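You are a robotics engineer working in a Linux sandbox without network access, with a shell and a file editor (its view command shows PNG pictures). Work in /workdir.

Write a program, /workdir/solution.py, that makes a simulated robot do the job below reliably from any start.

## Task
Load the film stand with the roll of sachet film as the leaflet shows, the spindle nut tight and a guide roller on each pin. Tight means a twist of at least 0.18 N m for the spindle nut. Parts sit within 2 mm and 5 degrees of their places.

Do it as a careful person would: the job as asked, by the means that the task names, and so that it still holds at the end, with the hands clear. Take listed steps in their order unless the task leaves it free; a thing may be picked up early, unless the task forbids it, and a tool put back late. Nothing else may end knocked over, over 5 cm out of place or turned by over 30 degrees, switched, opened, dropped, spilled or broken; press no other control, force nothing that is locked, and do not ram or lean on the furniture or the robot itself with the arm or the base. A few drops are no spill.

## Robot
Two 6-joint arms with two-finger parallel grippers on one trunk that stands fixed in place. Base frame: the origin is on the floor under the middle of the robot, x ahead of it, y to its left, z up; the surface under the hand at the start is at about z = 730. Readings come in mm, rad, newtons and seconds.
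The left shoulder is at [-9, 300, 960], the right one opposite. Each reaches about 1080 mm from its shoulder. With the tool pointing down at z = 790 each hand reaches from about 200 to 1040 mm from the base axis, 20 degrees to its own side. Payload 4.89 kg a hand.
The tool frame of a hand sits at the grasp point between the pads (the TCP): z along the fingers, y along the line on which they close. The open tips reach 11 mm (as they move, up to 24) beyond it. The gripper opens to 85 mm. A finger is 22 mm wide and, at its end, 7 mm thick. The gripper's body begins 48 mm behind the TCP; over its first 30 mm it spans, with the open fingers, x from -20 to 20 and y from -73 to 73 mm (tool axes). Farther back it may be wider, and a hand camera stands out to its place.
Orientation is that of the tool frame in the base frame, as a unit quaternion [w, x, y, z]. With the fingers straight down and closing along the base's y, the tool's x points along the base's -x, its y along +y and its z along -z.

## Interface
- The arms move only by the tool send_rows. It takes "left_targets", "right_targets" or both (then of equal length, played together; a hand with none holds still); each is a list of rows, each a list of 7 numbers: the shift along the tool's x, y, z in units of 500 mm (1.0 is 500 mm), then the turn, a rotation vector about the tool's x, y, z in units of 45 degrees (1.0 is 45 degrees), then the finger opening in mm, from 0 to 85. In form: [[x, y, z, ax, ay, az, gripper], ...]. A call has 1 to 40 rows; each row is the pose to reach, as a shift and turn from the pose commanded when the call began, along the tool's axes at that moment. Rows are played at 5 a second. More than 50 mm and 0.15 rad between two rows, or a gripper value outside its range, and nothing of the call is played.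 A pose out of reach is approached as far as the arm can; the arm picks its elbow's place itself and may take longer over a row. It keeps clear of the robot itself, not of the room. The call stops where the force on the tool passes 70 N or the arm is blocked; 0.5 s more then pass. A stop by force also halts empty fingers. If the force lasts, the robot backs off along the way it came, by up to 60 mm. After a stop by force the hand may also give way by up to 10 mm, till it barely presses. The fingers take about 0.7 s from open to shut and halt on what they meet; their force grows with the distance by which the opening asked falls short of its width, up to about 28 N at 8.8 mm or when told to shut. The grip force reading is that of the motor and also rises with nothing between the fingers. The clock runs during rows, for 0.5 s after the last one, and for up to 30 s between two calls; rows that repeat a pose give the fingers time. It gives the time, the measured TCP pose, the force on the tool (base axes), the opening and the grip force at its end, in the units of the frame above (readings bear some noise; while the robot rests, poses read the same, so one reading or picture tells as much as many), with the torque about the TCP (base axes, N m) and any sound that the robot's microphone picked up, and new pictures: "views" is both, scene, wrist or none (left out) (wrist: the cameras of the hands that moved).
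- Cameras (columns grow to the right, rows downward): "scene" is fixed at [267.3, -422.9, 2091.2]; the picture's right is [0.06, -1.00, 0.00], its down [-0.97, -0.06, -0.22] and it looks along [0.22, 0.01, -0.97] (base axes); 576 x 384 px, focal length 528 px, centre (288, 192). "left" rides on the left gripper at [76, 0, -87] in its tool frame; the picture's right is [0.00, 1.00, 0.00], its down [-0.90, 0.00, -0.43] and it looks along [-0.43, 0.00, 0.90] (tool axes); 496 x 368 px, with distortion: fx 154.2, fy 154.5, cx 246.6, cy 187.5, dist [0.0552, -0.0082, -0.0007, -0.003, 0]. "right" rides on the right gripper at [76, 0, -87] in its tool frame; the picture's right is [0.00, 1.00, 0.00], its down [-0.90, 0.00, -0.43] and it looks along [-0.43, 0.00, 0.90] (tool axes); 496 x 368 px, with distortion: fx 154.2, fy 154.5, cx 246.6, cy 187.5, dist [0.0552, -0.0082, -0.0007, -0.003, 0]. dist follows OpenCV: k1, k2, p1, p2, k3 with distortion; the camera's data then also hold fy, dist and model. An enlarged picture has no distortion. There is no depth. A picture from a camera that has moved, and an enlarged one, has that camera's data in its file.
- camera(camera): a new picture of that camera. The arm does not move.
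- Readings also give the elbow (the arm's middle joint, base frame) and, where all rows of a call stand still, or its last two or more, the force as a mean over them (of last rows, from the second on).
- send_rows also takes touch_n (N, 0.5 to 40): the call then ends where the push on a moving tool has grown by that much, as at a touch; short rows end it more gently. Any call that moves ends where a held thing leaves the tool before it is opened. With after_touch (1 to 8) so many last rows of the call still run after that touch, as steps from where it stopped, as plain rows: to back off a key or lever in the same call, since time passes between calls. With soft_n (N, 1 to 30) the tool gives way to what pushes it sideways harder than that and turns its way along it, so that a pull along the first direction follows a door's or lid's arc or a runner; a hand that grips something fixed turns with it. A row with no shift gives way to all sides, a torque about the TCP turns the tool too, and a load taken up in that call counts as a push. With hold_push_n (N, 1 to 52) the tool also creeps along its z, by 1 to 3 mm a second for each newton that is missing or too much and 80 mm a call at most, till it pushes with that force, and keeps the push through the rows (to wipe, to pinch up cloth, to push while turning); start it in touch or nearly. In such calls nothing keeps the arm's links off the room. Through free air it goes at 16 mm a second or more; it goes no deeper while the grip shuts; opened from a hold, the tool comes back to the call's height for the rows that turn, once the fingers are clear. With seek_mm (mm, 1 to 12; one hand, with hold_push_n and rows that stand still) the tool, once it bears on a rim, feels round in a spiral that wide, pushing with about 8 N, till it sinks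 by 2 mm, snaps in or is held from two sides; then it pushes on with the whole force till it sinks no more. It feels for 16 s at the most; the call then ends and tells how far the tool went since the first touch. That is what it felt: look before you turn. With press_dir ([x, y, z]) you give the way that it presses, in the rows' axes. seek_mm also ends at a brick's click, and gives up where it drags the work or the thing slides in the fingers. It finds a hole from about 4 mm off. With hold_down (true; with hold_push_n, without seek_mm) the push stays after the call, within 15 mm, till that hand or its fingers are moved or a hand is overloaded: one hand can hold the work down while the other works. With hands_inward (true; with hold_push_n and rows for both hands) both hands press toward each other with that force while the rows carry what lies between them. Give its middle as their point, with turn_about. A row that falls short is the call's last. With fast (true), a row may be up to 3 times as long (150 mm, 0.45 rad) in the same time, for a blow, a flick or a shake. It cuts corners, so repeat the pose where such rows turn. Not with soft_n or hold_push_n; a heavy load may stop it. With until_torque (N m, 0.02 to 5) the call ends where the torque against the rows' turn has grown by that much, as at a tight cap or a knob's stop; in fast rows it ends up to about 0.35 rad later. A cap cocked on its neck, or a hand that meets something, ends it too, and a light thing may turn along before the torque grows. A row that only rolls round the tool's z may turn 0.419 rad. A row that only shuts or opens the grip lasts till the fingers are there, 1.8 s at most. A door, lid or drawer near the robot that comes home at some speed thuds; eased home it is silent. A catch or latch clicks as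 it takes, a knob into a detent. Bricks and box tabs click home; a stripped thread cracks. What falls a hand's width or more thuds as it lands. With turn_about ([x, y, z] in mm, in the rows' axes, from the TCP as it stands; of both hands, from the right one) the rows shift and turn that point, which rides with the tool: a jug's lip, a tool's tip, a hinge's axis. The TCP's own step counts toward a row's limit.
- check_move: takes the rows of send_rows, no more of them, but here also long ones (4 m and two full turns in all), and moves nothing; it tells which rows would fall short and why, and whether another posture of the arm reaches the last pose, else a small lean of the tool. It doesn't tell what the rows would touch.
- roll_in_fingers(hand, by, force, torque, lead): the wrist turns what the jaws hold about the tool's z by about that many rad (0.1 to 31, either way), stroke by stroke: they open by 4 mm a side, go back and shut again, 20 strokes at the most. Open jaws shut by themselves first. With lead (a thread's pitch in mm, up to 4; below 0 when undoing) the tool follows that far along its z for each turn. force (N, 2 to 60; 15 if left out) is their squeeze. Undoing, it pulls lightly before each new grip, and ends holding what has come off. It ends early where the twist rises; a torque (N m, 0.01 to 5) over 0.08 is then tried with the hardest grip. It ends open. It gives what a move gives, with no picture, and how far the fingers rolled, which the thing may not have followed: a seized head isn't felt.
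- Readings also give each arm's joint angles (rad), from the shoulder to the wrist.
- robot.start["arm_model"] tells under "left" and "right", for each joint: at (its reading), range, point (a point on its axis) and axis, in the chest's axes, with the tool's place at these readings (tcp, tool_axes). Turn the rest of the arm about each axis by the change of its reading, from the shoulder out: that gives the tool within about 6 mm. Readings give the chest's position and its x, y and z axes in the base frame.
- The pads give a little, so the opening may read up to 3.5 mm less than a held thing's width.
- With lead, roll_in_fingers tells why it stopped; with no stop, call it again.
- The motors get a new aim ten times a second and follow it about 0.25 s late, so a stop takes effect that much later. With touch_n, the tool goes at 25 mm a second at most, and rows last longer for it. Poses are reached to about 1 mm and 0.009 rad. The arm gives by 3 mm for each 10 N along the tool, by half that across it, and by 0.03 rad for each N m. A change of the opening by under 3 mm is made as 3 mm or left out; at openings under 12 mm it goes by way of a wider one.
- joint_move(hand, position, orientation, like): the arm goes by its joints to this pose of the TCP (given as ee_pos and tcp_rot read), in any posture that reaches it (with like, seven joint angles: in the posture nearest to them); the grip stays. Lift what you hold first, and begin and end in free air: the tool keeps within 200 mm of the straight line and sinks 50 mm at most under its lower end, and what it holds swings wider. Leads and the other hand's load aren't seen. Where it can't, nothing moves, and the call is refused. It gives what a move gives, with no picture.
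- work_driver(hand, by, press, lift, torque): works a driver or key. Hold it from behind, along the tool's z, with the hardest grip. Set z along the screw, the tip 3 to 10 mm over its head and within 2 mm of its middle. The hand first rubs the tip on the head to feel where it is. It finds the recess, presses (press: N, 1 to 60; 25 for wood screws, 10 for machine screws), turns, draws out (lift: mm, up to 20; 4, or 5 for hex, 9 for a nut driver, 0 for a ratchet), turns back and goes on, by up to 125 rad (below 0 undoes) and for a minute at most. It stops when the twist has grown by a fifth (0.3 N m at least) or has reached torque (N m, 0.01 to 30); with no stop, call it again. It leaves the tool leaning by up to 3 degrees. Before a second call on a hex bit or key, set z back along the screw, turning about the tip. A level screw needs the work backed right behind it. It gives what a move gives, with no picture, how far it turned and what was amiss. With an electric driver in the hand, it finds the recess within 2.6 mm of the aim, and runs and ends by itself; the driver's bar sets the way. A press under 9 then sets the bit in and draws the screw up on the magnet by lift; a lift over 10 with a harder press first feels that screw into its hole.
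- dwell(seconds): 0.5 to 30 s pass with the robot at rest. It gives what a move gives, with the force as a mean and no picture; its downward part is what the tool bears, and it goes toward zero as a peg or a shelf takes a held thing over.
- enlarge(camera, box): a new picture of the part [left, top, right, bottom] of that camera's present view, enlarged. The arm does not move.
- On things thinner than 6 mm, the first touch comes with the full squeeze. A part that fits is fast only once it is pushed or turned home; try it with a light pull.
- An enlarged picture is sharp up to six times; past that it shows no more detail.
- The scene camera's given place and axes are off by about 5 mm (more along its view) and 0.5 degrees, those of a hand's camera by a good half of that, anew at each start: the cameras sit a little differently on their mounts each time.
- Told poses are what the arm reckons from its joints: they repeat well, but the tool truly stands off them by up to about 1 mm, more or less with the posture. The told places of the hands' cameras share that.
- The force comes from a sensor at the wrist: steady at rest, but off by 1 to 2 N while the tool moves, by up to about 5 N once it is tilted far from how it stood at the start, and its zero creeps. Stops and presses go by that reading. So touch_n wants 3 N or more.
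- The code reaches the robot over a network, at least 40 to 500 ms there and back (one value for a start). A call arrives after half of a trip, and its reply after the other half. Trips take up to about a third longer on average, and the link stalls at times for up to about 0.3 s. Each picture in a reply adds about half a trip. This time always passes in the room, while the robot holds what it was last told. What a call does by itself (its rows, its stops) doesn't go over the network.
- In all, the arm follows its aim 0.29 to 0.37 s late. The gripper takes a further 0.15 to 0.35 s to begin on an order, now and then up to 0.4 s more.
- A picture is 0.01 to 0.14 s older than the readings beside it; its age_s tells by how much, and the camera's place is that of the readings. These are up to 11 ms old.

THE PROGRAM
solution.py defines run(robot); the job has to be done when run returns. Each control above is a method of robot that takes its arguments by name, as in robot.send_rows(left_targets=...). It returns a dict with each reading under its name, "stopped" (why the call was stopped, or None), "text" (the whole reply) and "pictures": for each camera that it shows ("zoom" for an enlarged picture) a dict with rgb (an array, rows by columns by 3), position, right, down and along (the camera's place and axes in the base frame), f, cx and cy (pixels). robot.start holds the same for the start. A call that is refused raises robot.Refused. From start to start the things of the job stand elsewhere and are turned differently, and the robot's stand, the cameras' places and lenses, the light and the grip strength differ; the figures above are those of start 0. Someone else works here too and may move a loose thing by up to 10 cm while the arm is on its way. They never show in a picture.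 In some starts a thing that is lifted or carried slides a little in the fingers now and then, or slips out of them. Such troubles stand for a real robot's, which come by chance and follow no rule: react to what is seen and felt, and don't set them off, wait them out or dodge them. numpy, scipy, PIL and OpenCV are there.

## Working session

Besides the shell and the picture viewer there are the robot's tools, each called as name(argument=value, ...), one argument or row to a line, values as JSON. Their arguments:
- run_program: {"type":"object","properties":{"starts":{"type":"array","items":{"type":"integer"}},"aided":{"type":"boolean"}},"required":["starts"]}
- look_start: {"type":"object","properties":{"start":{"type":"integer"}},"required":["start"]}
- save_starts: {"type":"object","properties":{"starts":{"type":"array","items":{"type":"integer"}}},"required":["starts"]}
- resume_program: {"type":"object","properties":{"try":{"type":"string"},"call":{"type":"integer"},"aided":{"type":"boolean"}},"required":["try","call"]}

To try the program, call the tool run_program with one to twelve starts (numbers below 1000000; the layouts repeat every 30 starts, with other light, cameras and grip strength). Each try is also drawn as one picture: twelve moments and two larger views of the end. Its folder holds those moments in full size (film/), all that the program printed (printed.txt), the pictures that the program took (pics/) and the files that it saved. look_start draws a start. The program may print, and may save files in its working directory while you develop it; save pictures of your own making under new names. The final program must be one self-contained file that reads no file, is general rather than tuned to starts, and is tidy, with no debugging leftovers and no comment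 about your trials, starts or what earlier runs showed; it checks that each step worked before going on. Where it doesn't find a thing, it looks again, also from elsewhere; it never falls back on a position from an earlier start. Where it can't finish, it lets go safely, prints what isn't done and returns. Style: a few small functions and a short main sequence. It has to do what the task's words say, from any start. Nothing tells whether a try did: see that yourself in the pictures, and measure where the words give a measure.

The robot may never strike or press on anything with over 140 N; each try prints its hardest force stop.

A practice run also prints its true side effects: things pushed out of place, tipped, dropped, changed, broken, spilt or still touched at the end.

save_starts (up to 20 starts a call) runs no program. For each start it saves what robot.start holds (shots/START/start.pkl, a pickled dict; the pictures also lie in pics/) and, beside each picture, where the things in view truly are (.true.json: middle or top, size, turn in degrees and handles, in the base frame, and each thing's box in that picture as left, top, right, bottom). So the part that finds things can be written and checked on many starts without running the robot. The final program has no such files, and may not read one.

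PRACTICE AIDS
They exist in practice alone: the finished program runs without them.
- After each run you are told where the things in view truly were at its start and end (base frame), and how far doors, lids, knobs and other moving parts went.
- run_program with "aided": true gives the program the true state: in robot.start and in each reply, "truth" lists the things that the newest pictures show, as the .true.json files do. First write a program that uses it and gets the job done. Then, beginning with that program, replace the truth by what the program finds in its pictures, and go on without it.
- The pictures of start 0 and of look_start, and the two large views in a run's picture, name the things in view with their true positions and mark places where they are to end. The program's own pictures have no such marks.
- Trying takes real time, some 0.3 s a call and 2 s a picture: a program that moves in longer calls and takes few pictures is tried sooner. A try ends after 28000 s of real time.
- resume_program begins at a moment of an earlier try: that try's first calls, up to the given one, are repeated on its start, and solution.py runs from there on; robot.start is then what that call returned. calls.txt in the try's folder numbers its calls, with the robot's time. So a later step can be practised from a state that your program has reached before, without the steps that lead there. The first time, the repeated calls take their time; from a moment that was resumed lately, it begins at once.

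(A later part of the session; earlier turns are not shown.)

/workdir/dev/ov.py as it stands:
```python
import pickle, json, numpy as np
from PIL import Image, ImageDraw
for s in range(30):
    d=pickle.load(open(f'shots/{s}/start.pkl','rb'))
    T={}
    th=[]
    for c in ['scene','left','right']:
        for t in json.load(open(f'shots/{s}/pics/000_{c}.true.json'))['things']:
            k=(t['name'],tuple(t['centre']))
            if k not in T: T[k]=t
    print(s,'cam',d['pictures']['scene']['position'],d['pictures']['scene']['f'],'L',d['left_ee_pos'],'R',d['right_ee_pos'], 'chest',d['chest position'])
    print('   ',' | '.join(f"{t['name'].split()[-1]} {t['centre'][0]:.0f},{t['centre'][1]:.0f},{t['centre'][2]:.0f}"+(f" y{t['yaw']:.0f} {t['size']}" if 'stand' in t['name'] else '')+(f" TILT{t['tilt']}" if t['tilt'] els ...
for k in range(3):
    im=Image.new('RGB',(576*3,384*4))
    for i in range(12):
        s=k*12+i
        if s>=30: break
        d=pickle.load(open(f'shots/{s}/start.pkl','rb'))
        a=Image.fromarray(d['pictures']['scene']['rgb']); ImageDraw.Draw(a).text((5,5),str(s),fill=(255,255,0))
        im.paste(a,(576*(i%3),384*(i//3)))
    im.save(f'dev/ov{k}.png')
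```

```bash
cd /workdir; sed -i "s/if t\['tilt'\] else/if t.get('tilt') else/" dev/ov.py; python3 dev/ov.py | tail -10; cat shots/25/pics/*.true.json; for s in 3 8 9 14 18 22; do echo; echo $s; cat shots/$s/pics/000_scene.true.json; done
```

```text
25 cam [ 309.3 -276.6 1762. ] 527.5 L [471.0, -54.9, 992.8] R [303.6, -776.4, 1081.5] chest [-0.0, -0.1, 960.0]
    ring 594,-670,744 | hub 783,-350,750 | roll 500,-653,768 TILT18 | cone 653,-850,750 | roller 766,-214,771 | roller 607,-213,771 | nut 811,-608,748 | button 614,295,779
26 cam [ 403.1 -241.  1726.3] 363.7 L [560.2, -25.2, 994.2] R [427.8, -510.0, 1040.1] chest [0.1, -0.0, 959.9]
    ring 556,-137,744 | hub 735,-126,750 | roll 786,-527,771 | cone 544,-620,750 | roller 823,-432,771 | roller 633,-236,771 | nut 563,-501,748 | base 685,-410,798 y-90 [190.0, 100.0, 116.0] | board 675,-410,741 y-90 [900.0, 320.0, 22.0]
27 cam [ 289.8 -183.4 1726.5] 463.4 L [558.9, -38.6, 1051.5] R [474.0, -643.2, 998.2] chest [-0.0, -0.1, 959.9]
    ring 488,-362,744 | hub 668,-148,750 | roll 561,-663,771 | cone 484,-540,750 | roller 625,-258,771 | roller 604,-48,771 | nut 664,-735,748 | base 635,-460,798 y-90 [190.0, 100.0, 116.0] | board 625,-460,741 y-90 [900.0, 320.0, 22.0]
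28 cam [ 396.4 -481.5 1777.1] 488.0 L [471.0, -54.6, 982.1] R [555.1, -572.5, 1088.4] chest [0.0, 0.0, 960.0]
    ring 558,-121,744 | hub 781,-135,750 | roll 555,-386,771 | cone 566,-503,750 | roller 809,-355,771 | roller 474,-292,740 TILT90 | nut 635,-769,748 | base 685,-410,798 y-90 [190.0, 100.0, 116.0] | board 675,-410,741 y-90 [900.0, 320.0, 22.0]
29 cam [ 367.9 -509.3 1790.6] 341.8 L [559.5, -32.1, 1066.2] R [452.5, -607.3, 1020.5] chest [-0.1, -0.2, 960.0]
    ring 473,-61,744 | hub 658,-68,750 | roll 609,-773,771 | cone 467,-471,750 | roller 774,-196,771 | roller 586,17,771 | nut 555,-480,748 | base 635,-410,798 y-90 [190.0, 100.0, 116.0] | board 625,-410,741 y-90 [900.0, 320.0, 22.0]
{"time_s": 0.0, "things": [{"name": "cork brake ring", "centre": [594.0, -670.0, 744.0], "size": [36.0, 36.0, 8.0], "yaw": 99.0, "tilt": 0, "foot_top_z": [740.0, 748.0], "box": [-16, 198, -8, 211]}, {"name": "flanged hub", "centre": [783.0, -350.0, 750.0], "size": [60.0, 60.0, 21.0], "yaw": -163.0, "tilt": 0, "foot_top_z": [740.0, 761.0], "box": [136, 249, 150, 258]}, {"name": "film roll", "centre": [500.0, -653.0, 768.0], "size": [54.0, 54.0, 62.0], "yaw": -167.0, "tilt": 18, "foot_top_z": [728.0, 807.0]}, {"name": "clamping cone", "centre": [653.0, -850.0, 750.0], "size": [44.0, 44.0, 21.0], "yaw": -55.0, "tilt": 0, "foot_top_z": [740.0, 761.0]}, {"name": "guide roller", "centre": [766.0, -214.0, 771.0], "size": [20.0, 20.0, 62.0], "yaw": 23.0, "tilt": 0, "foot_top_z": [740.0, 802.0], "box": [182, 248, 198, 273]}, {"name": "guide roller", "centre": [607.0, -213.0, 771.0], "size": [20.0, 20.0, 62.0], "yaw": -172.0, "tilt": 0, "foot_top_z": [740.0, 802.0], "box": [170, 202, 189, 223]}, {"name": "spindle nut", "centre": [811.0, -608.0, 748.0], "size": [28.0, 28.0, 16.0], "yaw": 81.0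, "tilt": 0, "foot_top_z": [740.0, 756.0], "box": [46, 264, 64, 274]}, {"name": "kitchen scale tare button", "centre": [614.0, 295.0, 779.0], "handles": [[614.0, 295.0, 781.0]], "moves": "slides", "axis": [0.0, 0.0, -1.0], "now": -0.0, "shut_open": [0.0, 2.0], "box": [395, 214, 405, 221]}]}{"time_s": 0.0, "things": [{"name": "cork brake ring", "centre": [594.0, -670.0, 744.0], "size": [36.0, 36.0, 8.0], "yaw": 99.0, "tilt": 0, "foot_top_z": [740.0, 748.0], "box": [271, 224, 282, 234]}, {"name": "flanged hub", "centre": [783.0, -350.0, 750.0], "size": [60.0, 60.0, 21.0], "yaw": -163.0, "tilt": 0, "foot_top_z": [740.0, 761.0]}, {"name": "film roll", "centre": [500.0, -653.0, 768.0], "size": [54.0, 54.0, 62.0], "yaw": -167.0, "tilt": 18, "foot_top_z": [728.0, 807.0], "box": [275, 200, 297, 222]}, {"name": "clamping cone", "centre": [653.0, -850.0, 750.0], "size": [44.0, 44.0, 21.0], "yaw": -55.0, "tilt": 0, "foot_top_z": [740.0, 761.0], "box": [219, 239, 232, 250]}, {"name": "guide roller", "centre": [766.0, -214.0, 771.0], "size": [20.0, 20.0, 62.0], "yaw": 23.0, "tilt": 0, "foot_top_z": [740.0, 802.0]}, {"name": "guide roller", "centre": [607.0, -213.0, 771.0], "size": [20.0, 20.0, 62.0], "yaw": -172.0, "tilt": 0, "foot_top_z": [740.0, 802.0], "box": [406, 230, 433, 249]}, {"name": "spindle nut", "centre": [811.0, -608.0, 748.0], "size": [28.0, 28.0, 16.0], "yaw": 81.0, "tilt": 0, "foot_top_z": [740.0, 756.0], "box": [284, 268, 292, 276]}, {"name": "kitchen scale tare button", "centre": [614.0, 295.0, 779.0], "handles": [[614.0, 295.0, 781.0]], "moves": "slides", "axis": [0.0, 0.0, -1.0], "now": -0.0, "shut_open": [0.0, 2.0]}]}{"time_s": 0.0, "things": [{"name": "cork brake ring", "centre": [594.0, -670.0, 744.0], "size": [36.0, 36.0, 8.0], "yaw": 99.0, "tilt": 0, "foot_top_z":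 [740.0, 748.0], "box": [345, 177, 363, 194]}, {"name": "flanged hub", "centre": [783.0, -350.0, 750.0], "size": [60.0, 60.0, 21.0], "yaw": -163.0, "tilt": 0, "foot_top_z": [740.0, 761.0], "box": [165, 193, 194, 220]}, {"name": "film roll", "centre": [500.0, -653.0, 768.0], "size": [54.0, 54.0, 62.0], "yaw": -167.0, "tilt": 18, "foot_top_z": [728.0, 807.0], "box": [361, 203, 397, 233]}, {"name": "clamping cone", "centre": [653.0, -850.0, 750.0], "size": [44.0, 44.0, 21.0], "yaw": -55.0, "tilt": 0, "foot_top_z": [740.0, 761.0], "box": [388, 110, 409, 129]}, {"name": "guide roller", "centre": [766.0, -214.0, 771.0], "size": [20.0, 20.0, 62.0], "yaw": 23.0, "tilt": 0, "foot_top_z": [740.0, 802.0], "box": [114, 236, 134, 255]}, {"name": "guide roller", "centre": [607.0, -213.0, 771.0], "size": [20.0, 20.0, 62.0], "yaw": -172.0, "tilt": 0, "foot_top_z": [740.0, 802.0], "box": [158, 301, 176, 318]}, {"name": "spindle nut", "centre": [811.0, -608.0, 748.0], "size": [28.0, 28.0, 16.0], "yaw": 81.0, "tilt": 0, "foot_top_z": [740.0, 756.0], "box": [263, 123, 276, 137]}, {"name": "kitchen scale tare button", "centre": [614.0, 295.0, 779.0], "handles": [[614.0, 295.0, 781.0]], "moves": "slides", "axis": [0.0, 0.0, -1.0], "now": -0.0, "shut_open": [0.0, 2.0]}]}
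3
{"time_s": 0.0, "things": [{"name": "cork brake ring", "centre": [604.0, -546.0, 744.0], "size": [36.0, 36.0, 8.0], "yaw": 56.0, "tilt": 0, "foot_top_z": [740.0, 748.0], "box": [293, 168, 310, 185]}, {"name": "flanged hub", "centre": [658.0, -33.0, 750.0], "size": [60.0, 60.0, 21.0], "yaw": -147.0, "tilt": 0, "foot_top_z": [740.0, 761.0], "box": [66, 290, 97, 315]}, {"name": "film roll", "centre": [485.0, -629.0, 771.0], "size": [54.0, 54.0, 62.0], "yaw": -137.0, "tilt": 0, "foot_top_z": [740.0, 802.0], "box": [354, 171, 384, 206]}, {"name": "clamping cone", "centre": [543.0, -455.0, 750.0], "size": [44.0, 44.0, 21.0], "yaw": -76.0, "tilt": 0, "foot_top_z": [740.0, 761.0], "box": [275, 209, 297, 231]}, {"name": "guide roller", "centre": [761.0, -325.0, 771.0], "size": [20.0, 20.0, 62.0], "yaw": 128.0, "tilt": 0, "foot_top_z": [740.0, 802.0], "box": [165, 167, 181, 187]}, {"name": "guide roller", "centre": [417.0, -244.0, 740.0], "size": [20.0, 20.0, 62.0], "yaw": 91.0, "tilt": 90, "foot_top_z": [726.0, 754.0], "box": [227, 320, 254, 352]}, {"name": "spindle nut", "centre": [480.0, -443.0, 748.0], "size": [28.0, 28.0, 16.0], "yaw": -71.0, "tilt": 0, "foot_top_z": [740.0, 756.0], "box": [294, 240, 308, 255]}, {"name": "film stand base", "centre": [635.0, -410.0, 798.0], "size": [190.0, 100.0, 116.0], "yaw": -90.0, "tilt": 0, "foot_top_z": [740.0, 856.0], "box": [192, 159, 292, 246]}, {"name": "film stand work board", "centre": [625.0, -410.0, 741.0], "size": [900.0, 320.0, 22.0], "yaw": -90.0, "tilt": 0, "foot_top_z": [730.0, 752.0], "box": [18, 51, 419, 384]}]}
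8
{"time_s": 0.0, "things": [{"name": "cork brake ring", "centre": [457.0, -396.0, 741.0], "size": [36.0, 36.0, 8.0], "yaw": -154.0, "tilt": 24, "foot_top_z": [728.0, 754.0], "box": [271, 223, 285, 237]}, {"name": "flanged hub", "centre": [600.0, -150.0, 750.0], "size": [60.0, 60.0, 21.0], "yaw": 150.0, "tilt": 0, "foot_top_z": [740.0, 761.0], "box": [217, 133, 239, 153]}, {"name": "film roll", "centre": [535.0, -362.0, 771.0], "size": [54.0, 54.0, 62.0], "yaw": -66.0, "tilt": 0, "foot_top_z": [740.0, 802.0], "box": [271, 182, 292, 209]}, {"name": "clamping cone", "centre": [583.0, -759.0, 750.0], "size": [44.0, 44.0, 21.0], "yaw": 60.0, "tilt": 0, "foot_top_z": [740.0, 761.0], "box": [415, 247, 434, 265]}, {"name": "guide roller", "centre": [742.0, -161.0, 771.0], "size": [20.0, 20.0, 62.0], "yaw": 6.0, "tilt": 0, "foot_top_z": [740.0, 802.0], "box": [253, 91, 261, 108]}, {"name": "guide roller", "centre": [569.0, -17.0, 771.0], "size": [20.0, 20.0, 62.0], "yaw": 41.0, "tilt": 0, "foot_top_z": [740.0, 802.0], "box": [174, 117, 186, 133]}, {"name": "spindle nut", "centre": [493.0, -606.0, 748.0], "size": [28.0, 28.0, 16.0], "yaw": 41.0, "tilt": 0, "foot_top_z": [740.0, 756.0], "box": [349, 251, 361, 263]}]}
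9
{"time_s": 0.0, "things": [{"name": "cork brake ring", "centre": [543.0, -257.0, 744.0], "size": [36.0, 36.0, 8.0], "yaw": 111.0, "tilt": 0, "foot_top_z": [740.0, 748.0], "box": [249, 218, 264, 233]}, {"name": "flanged hub", "centre": [753.0, -362.0, 750.0], "size": [60.0, 60.0, 21.0], "yaw": 1.0, "tilt": 0, "foot_top_z": [740.0, 761.0], "box": [214, 136, 236, 157]}, {"name": "film roll", "centre": [532.0, -499.0, 771.0], "size": [54.0, 54.0, 62.0], "yaw": -101.0, "tilt": 0, "foot_top_z": [740.0, 802.0], "box": [311, 143, 333, 171]}, {"name": "clamping cone", "centre": [641.0, -647.0, 750.0], "size": [44.0, 44.0, 21.0], "yaw": 100.0, "tilt": 0, "foot_top_z": [740.0, 761.0], "box": [317, 88, 333, 104]}, {"name": "guide roller", "centre": [657.0, -36.0, 771.0], "size": [20.0, 20.0, 62.0], "yaw": 39.0, "tilt": 0, "foot_top_z": [740.0, 802.0]}, {"name": "guide roller", "centre": [432.0, -223.0, 740.0], "size": [20.0, 20.0, 62.0], "yaw": -91.0, "tilt": 90, "foot_top_z": [728.0, 752.0], "box": [269, 254, 292, 276]}, {"name": "spindle nut", "centre": [523.0, -658.0, 748.0], "size": [28.0, 28.0, 16.0], "yaw": 178.0, "tilt": 0, "foot_top_z": [740.0, 756.0], "box": [355, 114, 367, 126]}, {"name": "film stand base", "centre": [635.0, -410.0, 798.0], "size": [190.0, 100.0, 116.0], "yaw": -90.0, "tilt": 0, "foot_top_z": [740.0, 856.0], "box": [232, 124, 307, 198]}, {"name": "film stand work board", "centre": [625.0, -410.0, 741.0], "size": [900.0, 320.0, 22.0], "yaw": -90.0, "tilt": 0, "foot_top_z": [730.0, 752.0], "box": [107, 22, 406, 340]}]}
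14
{"time_s": 0.0, "things": [{"name": "cork brake ring", "centre": [583.0, -70.0, 744.0], "size": [36.0, 36.0, 8.0], "yaw": 5.0, "tilt": 0, "foot_top_z": [740.0, 748.0], "box": [167, 235, 184, 251]}, {"name": "flanged hub", "centre": [632.0, 15.0, 750.0], "size": [60.0, 60.0, 21.0], "yaw": -101.0, "tilt": 0, "foot_top_z": [740.0, 761.0], "box": [121, 224, 148, 249]}, {"name": "film roll", "centre": [590.0, -668.0, 771.0], "size": [54.0, 54.0, 62.0], "yaw": 1.0, "tilt": 0, "foot_top_z": [740.0, 802.0], "box": [395, 138, 424, 169]}, {"name": "clamping cone", "centre": [452.0, -327.0, 740.0], "size": [44.0, 44.0, 21.0], "yaw": 127.0, "tilt": 0, "foot_top_z": [730.0, 751.0], "box": [289, 247, 308, 267]}, {"name": "guide roller", "centre": [746.0, -236.0, 771.0], "size": [20.0, 20.0, 62.0], "yaw": -118.0, "tilt": 0, "foot_top_z": [740.0, 802.0], "box": [215, 146, 226, 164]}, {"name": "guide roller", "centre": [471.0, -43.0, 771.0], "size": [20.0, 20.0, 62.0], "yaw": -17.0, "tilt": 0, "foot_top_z": [740.0, 802.0], "box": [166, 285, 182, 298]}, {"name": "spindle nut", "centre": [710.0, -539.0, 748.0], "size": [28.0, 28.0, 16.0], "yaw": -104.0, "tilt": 0, "foot_top_z": [740.0, 756.0], "box": [334, 127, 346, 139]}, {"name": "film stand base", "centre": [635.0, -360.0, 798.0], "size": [190.0, 100.0, 116.0], "yaw": -90.0, "tilt": 0, "foot_top_z": [740.0, 856.0], "box": [241, 152, 328, 214]}, {"name": "film stand work board", "centre": [625.0, -360.0, 741.0], "size": [900.0, 320.0, 22.0], "yaw": -90.0, "tilt": 0, "foot_top_z": [730.0, 752.0], "box": [99, 80, 468, 318]}]}
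18
{"time_s": 0.0, "things": [{"name": "cork brake ring", "centre": [460.0, -460.0, 742.0], "size": [36.0, 36.0, 8.0], "yaw": 75.0, "tilt": 28, "foot_top_z": [728.0, 756.0], "box": [323, 209, 339, 225]}, {"name": "flanged hub", "centre": [722.0, -112.0, 750.0], "size": [60.0, 60.0, 21.0], "yaw": 162.0, "tilt": 0, "foot_top_z": [740.0, 761.0], "box": [122, 209, 150, 235]}, {"name": "film roll", "centre": [544.0, -735.0, 771.0], "size": [54.0, 54.0, 62.0], "yaw": 33.0, "tilt": 0, "foot_top_z": [740.0, 802.0], "box": [384, 102, 412, 134]}, {"name": "clamping cone", "centre": [543.0, -390.0, 750.0], "size": [44.0, 44.0, 21.0], "yaw": -72.0, "tilt": 0, "foot_top_z": [740.0, 761.0], "box": [273, 196, 293, 216]}, {"name": "guide roller", "centre": [761.0, -181.0, 771.0], "size": [20.0, 20.0, 62.0], "yaw": 14.0, "tilt": 0, "foot_top_z": [740.0, 802.0], "box": [141, 177, 157, 196]}, {"name": "guide roller", "centre": [490.0, -7.0, 771.0], "size": [20.0, 20.0, 62.0], "yaw": 144.0, "tilt": 0, "foot_top_z": [740.0, 802.0], "box": [137, 329, 156, 343]}, {"name": "spindle nut", "centre": [599.0, -550.0, 748.0], "size": [28.0, 28.0, 16.0], "yaw": -50.0, "tilt": 0, "foot_top_z": [740.0, 756.0], "box": [316, 144, 328, 157]}, {"name": "film stand base", "centre": [635.0, -410.0, 798.0], "size": [190.0, 100.0, 116.0], "yaw": -90.0, "tilt": 0, "foot_top_z": [740.0, 856.0], "box": [220, 136, 311, 213]}, {"name": "film stand work board", "centre": [625.0, -410.0, 741.0], "size": [900.0, 320.0, 22.0], "yaw": -90.0, "tilt": 0, "foot_top_z": [730.0, 752.0], "box": [70, 39, 424, 363]}]}
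22
{"time_s": 0.0, "things": [{"name": "cork brake ring", "centre": [553.0, -413.0, 744.0], "size": [36.0, 36.0, 8.0], "yaw": 2.0, "tilt": 0, "foot_top_z": [740.0, 748.0], "box": [318, 199, 331, 212]}, {"name": "flanged hub", "centre": [745.0, -253.0, 750.0], "size": [60.0, 60.0, 21.0], "yaw": 122.0, "tilt": 0, "foot_top_z": [740.0, 761.0], "box": [300, 116, 320, 135]}, {"name": "film roll", "centre": [537.0, -591.0, 771.0], "size": [54.0, 54.0, 62.0], "yaw": -168.0, "tilt": 0, "foot_top_z": [740.0, 802.0], "box": [367, 230, 393, 253]}, {"name": "clamping cone", "centre": [752.0, -555.0, 750.0], "size": [44.0, 44.0, 21.0], "yaw": 16.0, "tilt": 0, "foot_top_z": [740.0, 761.0], "box": [394, 164, 410, 180]}, {"name": "guide roller", "centre": [693.0, -16.0, 771.0], "size": [20.0, 20.0, 62.0], "yaw": -21.0, "tilt": 0, "foot_top_z": [740.0, 802.0], "box": [228, 89, 238, 105]}, {"name": "guide roller", "centre": [557.0, -223.0, 771.0], "size": [20.0, 20.0, 62.0], "yaw": -83.0, "tilt": 0, "foot_top_z": [740.0, 802.0], "box": [263, 161, 271, 175]}, {"name": "spindle nut", "centre": [456.0, -464.0, 742.0], "size": [28.0, 28.0, 16.0], "yaw": -65.0, "tilt": 42, "foot_top_z": [723.0, 761.0], "box": [317, 239, 328, 251]}, {"name": "film stand base", "centre": [635.0, -360.0, 798.0], "size": [190.0, 100.0, 116.0], "yaw": -90.0, "tilt": 0, "foot_top_z": [740.0, 856.0], "box": [286, 142, 359, 203]}, {"name": "film stand work board", "centre": [625.0, -360.0, 741.0], "size": [900.0, 320.0, 22.0], "yaw": -90.0, "tilt": 0, "foot_top_z": [730.0, 752.0], "box": [163, 64, 486, 310]}]}
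```

View /workdir/dev/ov0.png

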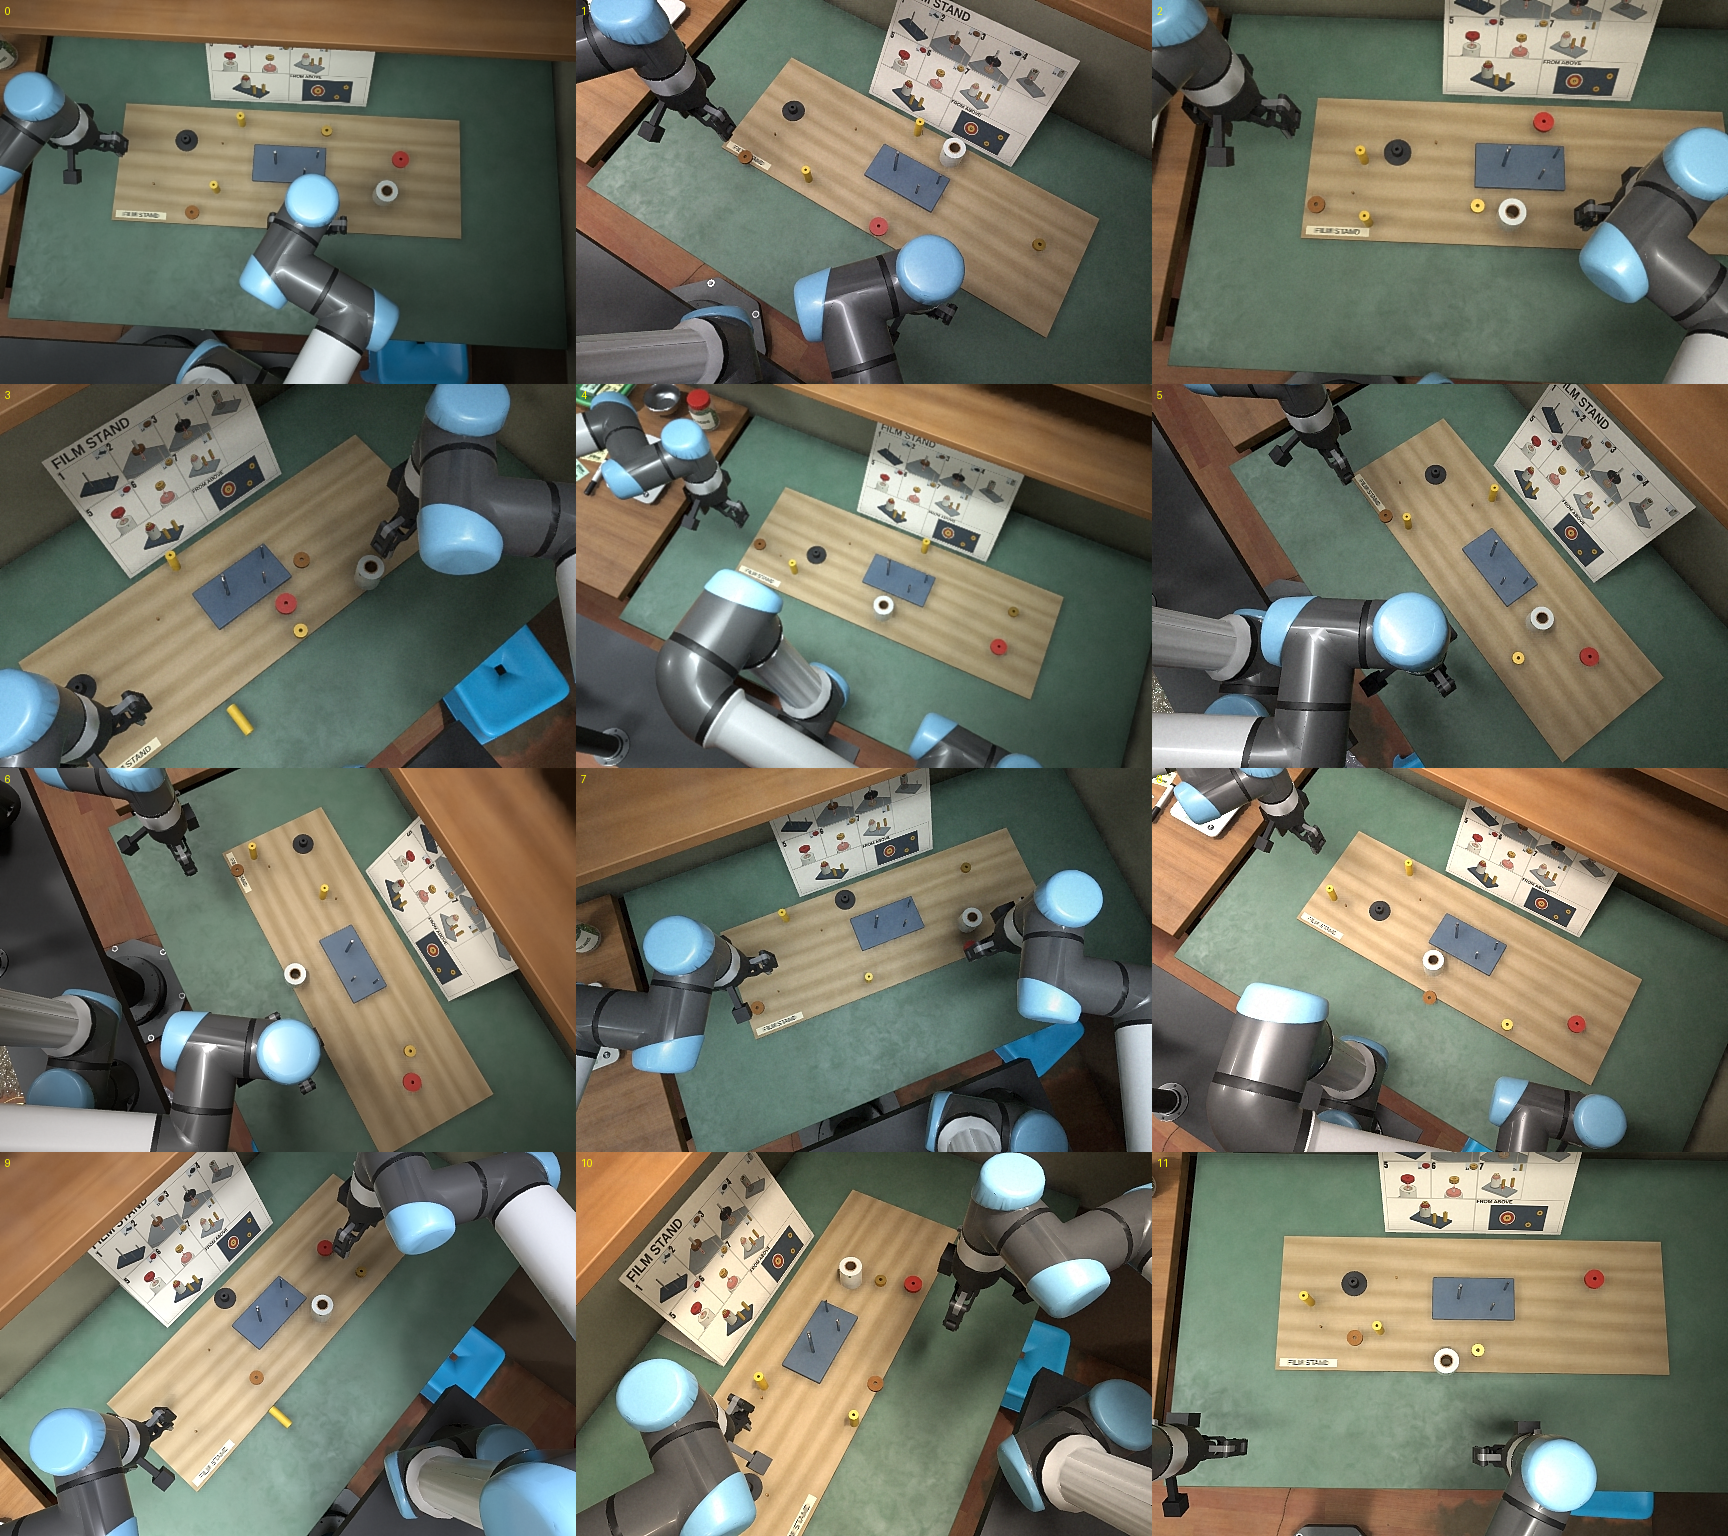

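View /workdir/dev/ov1.png

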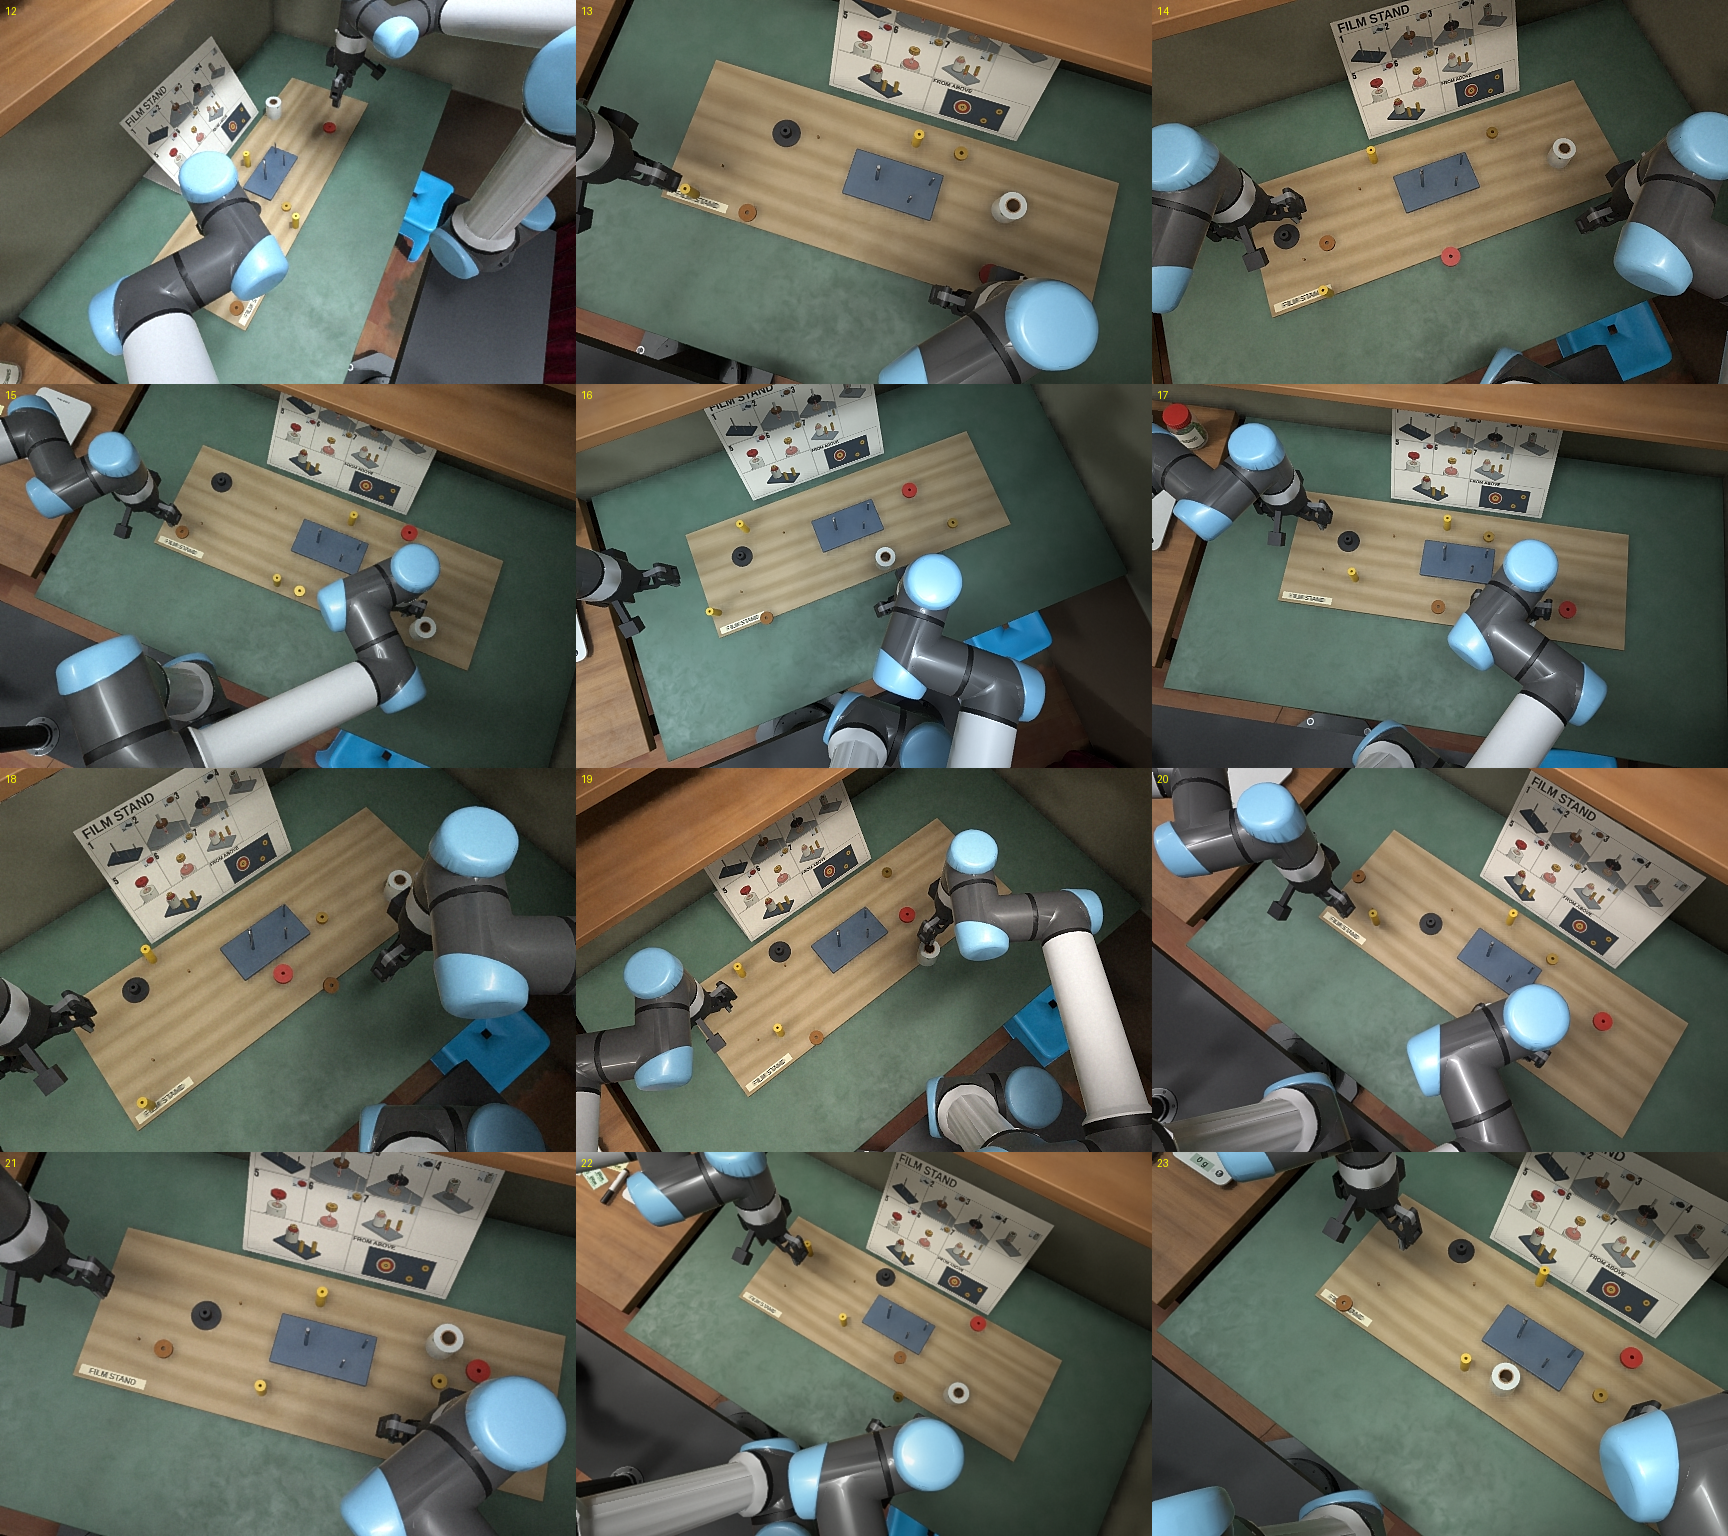

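View /workdir/dev/ov2.png

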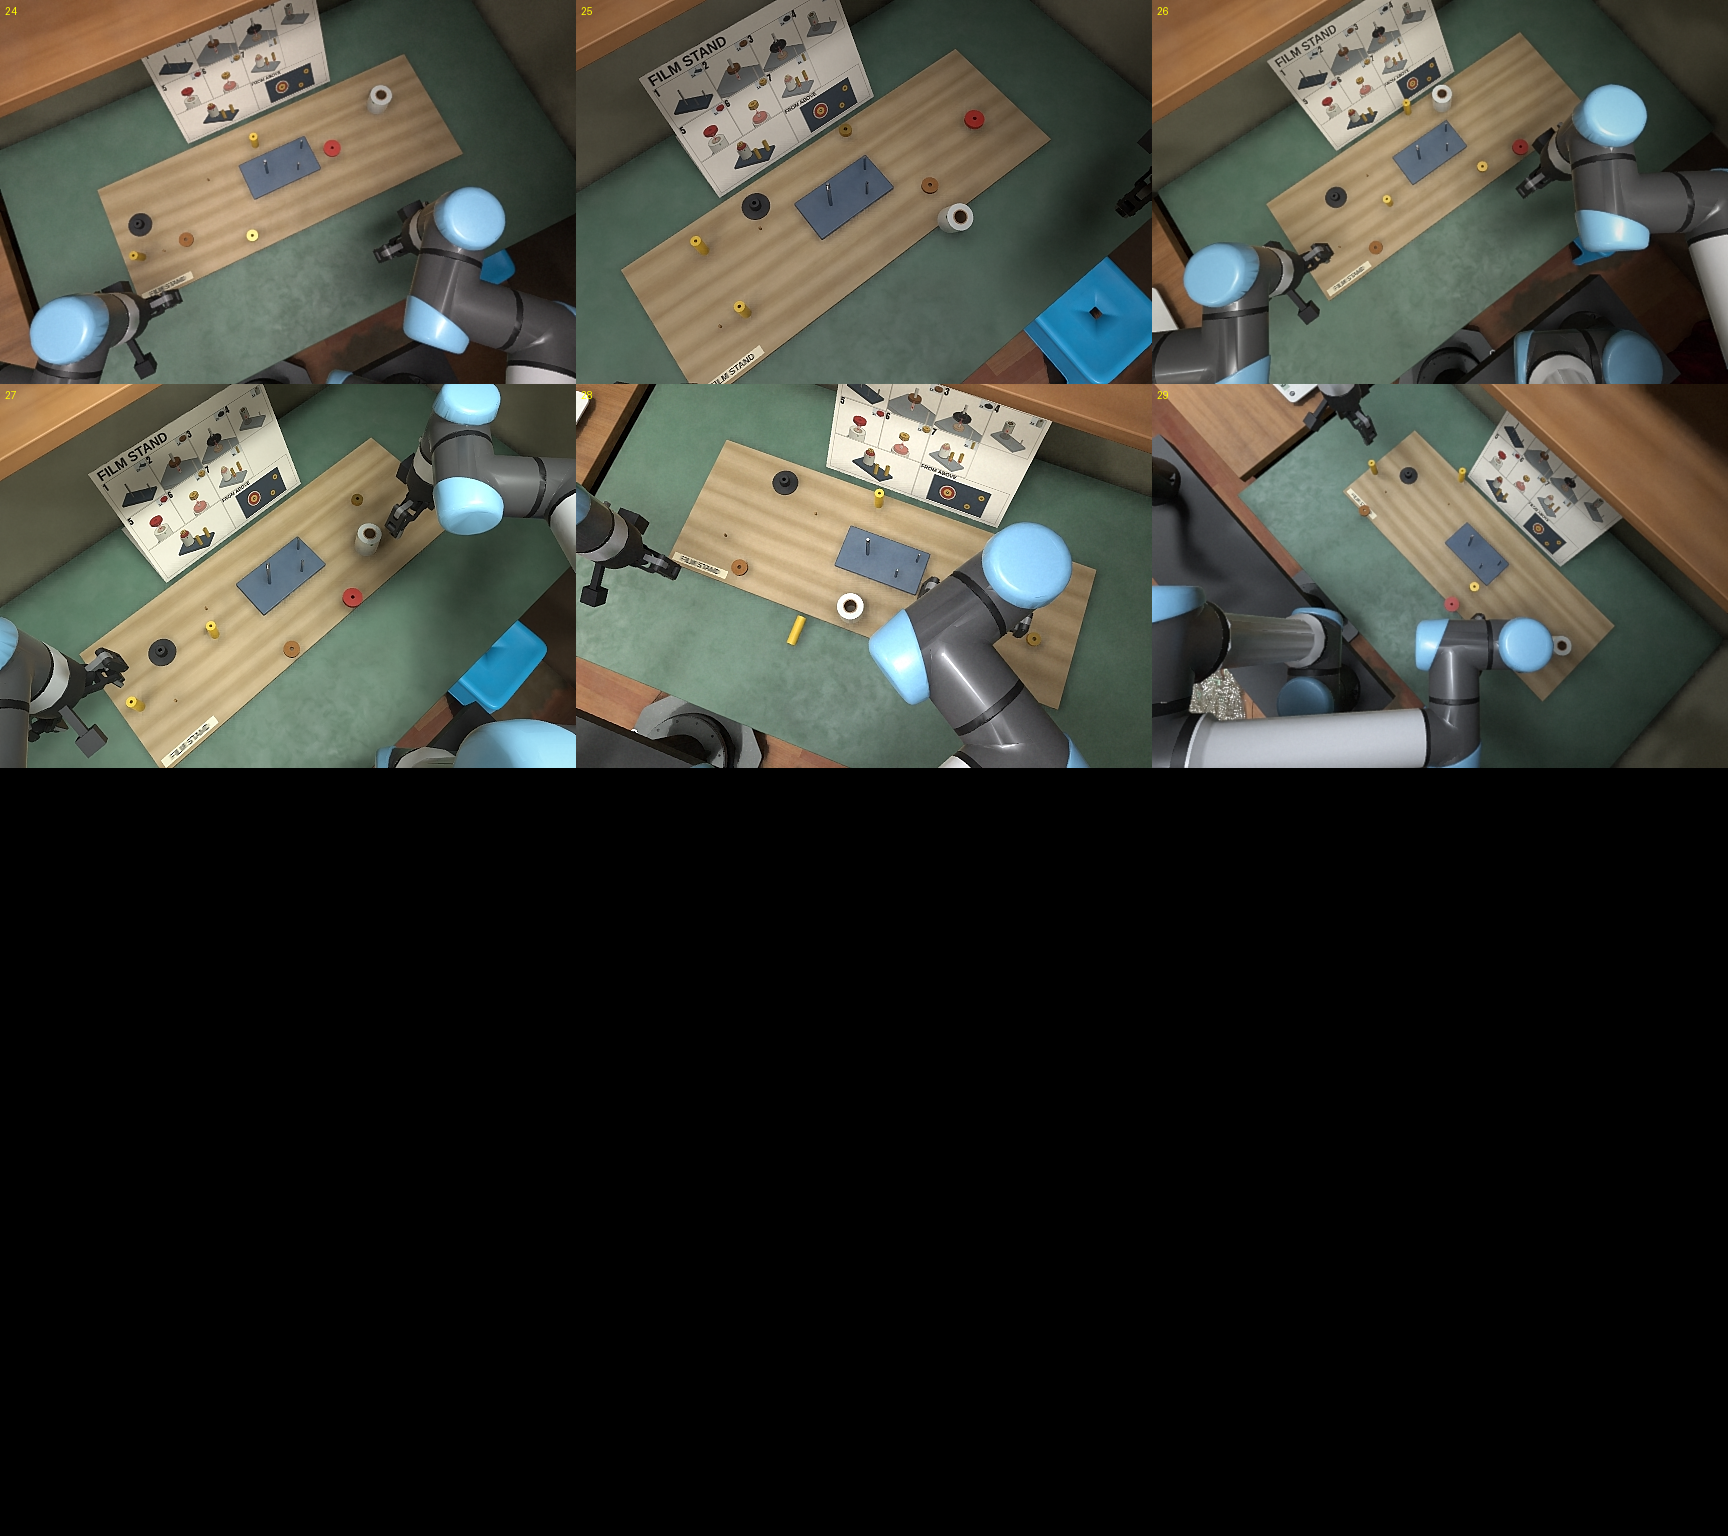

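```bash
cd /workdir; cat > solution.py <<'E'
import numpy as np
def run(robot):
    for box in ([60,0,310,200],[70,50,190,150],[160,0,280,110],[110,100,210,200],[190,70,300,160],[200,140,330,250],[155,185,205,225],[330,160,410,240],[375,100,425,140],[250,112,290,145],[105,228,145,262]):
        r=robot.enlarge(camera='scene',box=box)
        p=r['pictures']['zoom']
        print(box,{k:(v if k!='rgb' else v.shape) for k,v in p.items()}, r['text'])
E
```

```text
(no output)
```

run_program(
  starts=[25],
  aided=true,
)

```text
start 25: the program ran to its end; ended at 3 s after 11 calls; force stops 0; side effects: none; picture: runs/004_start25/film.png
truly, at the start (base frame, mm): cork brake ring middle [594.0, -670.0, 744.0], turned 99.0 degrees; flanged hub middle [783.0, -350.0, 750.0], turned -163.0 degrees; film roll middle [500.0, -653.0, 768.0], turned -167.0 degrees; clamping cone middle [653.0, -850.0, 750.0], turned -55.0 degrees; guide roller middle [766.0, -214.0, 771.0], turned 23.0 degrees; guide roller middle [607.0, -213.0, 771.0], turned -172.0 degrees; spindle nut middle [811.0, -608.0, 748.0], turned 81.0 degrees; kitchen scale tare button middle [614.0, 295.0, 779.0], slid to -0.0 (shut 0.0, open 2.0)
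truly, at the end (base frame, mm): cork brake ring middle [594.0, -670.0, 744.0], turned 99.0 degrees; flanged hub middle [783.0, -350.0, 750.0], turned -163.0 degrees; film roll middle [500.0, -653.0, 768.0], turned -167.0 degrees; clamping cone middle [653.0, -850.0, 750.0], turned -55.0 degrees; guide roller middle [766.0, -214.0, 771.0], turned 23.0 degrees; guide roller middle [607.0, -213.0, 771.0], turned -172.0 degrees; spindle nut middle [811.0, -608.0, 748.0], turned 81.0 degrees; kitchen scale tare button middle [614.0, 295.0, 779.0], slid to -0.0 (shut 0.0, open 2.0)
truly, parts that move: kitchen scale tare button slides from 0 (shut) to 2 (open) mm: -0 at the start, -0 to -0 on the way, -0 at the end
788 ,  0.    ]), 'down': array([-0.7181,  0.561 , -0.4119]), 'along': array([ 0.3246, -0.2536, -0.9112]), 'f': 2025.7, 'cx': 779.5, 'cy': 353.3, 'age_s': 0.071, 'rgb': (384, 576, 3)} 3.84 times; it has an f, cx and cy of its own
[190, 70, 300, 160] {'position': array([ 309.3, -276.6, 1762. ]), 'right': array([-0.6156, -0.788 ,  0.    ]), 'down': array([-0.7181,  0.561 , -0.4119]), 'along': array([ 0.3246, -0.2536, -0.9112]), 'f': 2250.7, 'cx': 471.5, 'cy': 520.5, 'age_s': 0.045, 'rgb': (384, 576, 3)} 4.27 times; it has an f, cx and cy of its own
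[200, 140, 330, 250] {'position': array([ 309.3, -276.6, 1762. ]), 'right': array([-0.6156, -0.788 ,  0.    ]), 'down': array([-0.7181,  0.561 , -0.4119]), 'along': array([ 0.3246, -0.2536, -0.9112]), 'f': 1841.5, 'cx': 368.3, 'cy': 181.5, 'age_s': 0.04, 'rgb': (384, 576, 3)} 3.49 times; it has an f, cx and cy of its own
[155, 185, 205, 225] {'position': array([ 309.3, -276.6, 1762. ]), 'right': array([-0.6156, -0.788 ,  0.    ]), 'down': array([-0.7181,  0.561 , -0.4119]), 'along': array([ 0.3246, -0.2536, -0.9112]), 'f': 5064.2, 'cx': 1324.8, 'cy': 67.2, 'age_s': 0.081, 'rgb': (384, 576, 3)} 9.60 times; it has an f, cx and cy of its own
[330, 160, 410, 240] {'position': array([ 309.3, -276.6, 1762. ]), 'right': array([-0.6156, -0.788 ,  0.    ]), 'down': array([-0.7181,  0.561 , -0.4119]), 'along': array([ 0.3246, -0.2536, -0.9112]), 'f': 2532.1, 'cx': -105.6, 'cy': 153.6, 'age_s': 0.066, 'rgb': (384, 576, 3)} 4.80 times; it has an f, cx and cy of its own
[375, 100, 425, 140] {'position': array([ 309.3, -276.6, 1762. ]), 'right': array([-0.6156, -0.788 ,  0.    ]), 'down': array([-0.7181,  0.561 , -0.4119]), 'along': array([ 0.3246, -0.2536, -0.9112]), 'f': 5064.2, 'cx': -787.2, 'cy': 883.2, 'age_s': 0.05, 'rgb': (384, 576, 3)} 9.60 times; it has an f, cx and cy of its own
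[250, 112, 290, 145] {'position': array([ 309.3, -276.6, 1762. ]), 'right': array([-0.6156, -0.788 ,  0.    ]), 'down': array([-0.7181,  0.561 , -0.4119]), 'along': array([ 0.3246, -0.2536, -0.9112]), 'f': 6138.4, 'cx': 497.5, 'cy': 930.9, 'age_s': 0.045, 'rgb': (384, 576, 3)} 11.64 times; it has an f, cx and cy of its own
[105, 228, 145, 262] {'position': array([ 309.3, -276.6, 1762. ]), 'right': array([-0.6156, -0.788 ,  0.    ]), 'down': array([-0.7181,  0.561 , -0.4119]), 'along': array([ 0.3246, -0.2536, -0.9112]), 'f': 5957.8, 'cx': 2128.9, 'cy': -406.6, 'age_s': 0.096, 'rgb': (384, 576, 3)} 11.29 times; it has an f, cx and cy of its own
```

```bash
cd /workdir; ls runs/004_start25 runs/004_start25/pics; cat runs/004_start25/calls.txt; cat > dev/mont.py <<'E'
import sys
from PIL import Image, ImageDraw
def mont(files,out,cols=3,scale=1.0):
    ims=[Image.open(f).convert('RGB') for f in files]
    w=max(i.width for i in ims);h=max(i.height for i in ims)
    w=int(w*scale);h=int(h*scale)
    rows=(len(ims)+cols-1)//cols
    M=Image.new('RGB',(w*cols,h*rows))
    for k,(i,f) in enumerate(zip(ims,files)):
        i=i.resize((int(i.width*scale),int(i.height*scale)),Image.LANCZOS)
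        ImageDraw.Draw(i).text((3,3),f.split('/')[-1],fill=(255,255,0))
        M.paste(i,(w*(k%cols),h*(k//cols)))
    M.save(out)
if __name__=='__main__':
    mont(sys.argv[4:],sys.argv[1],int(sys.argv[2]),float(sys.argv[3]))
E
python3 dev/mont.py dev/m.png 3 1 runs/004_start25/pics/*zoom*.png
```

```text
runs/004_start25:
calls.txt
film
film.png
pics
printed.txt
solution.py

runs/004_start25/pics:
000_left.json
000_left.png
000_right.json
000_right.png
000_scene.json
000_scene.png
001_zoom.json
001_zoom.png
002_zoom.json
002_zoom.png
003_zoom.json
003_zoom.png
004_zoom.json
004_zoom.png
005_zoom.json
005_zoom.png
006_zoom.json
006_zoom.png
007_zoom.json
007_zoom.png
008_zoom.json
008_zoom.png
009_zoom.json
009_zoom.png
010_zoom.json
010_zoom.png
011_zoom.json
011_zoom.png
1 0.1 s enlarge
2 0.4 s enlarge
3 0.6 s enlarge
4 0.9 s enlarge
5 1.1 s enlarge
6 1.4 s enlarge
7 1.6 s enlarge
8 1.9 s enlarge
9 2.1 s enlarge
10 2.4 s enlarge
11 2.6 s enlarge
```

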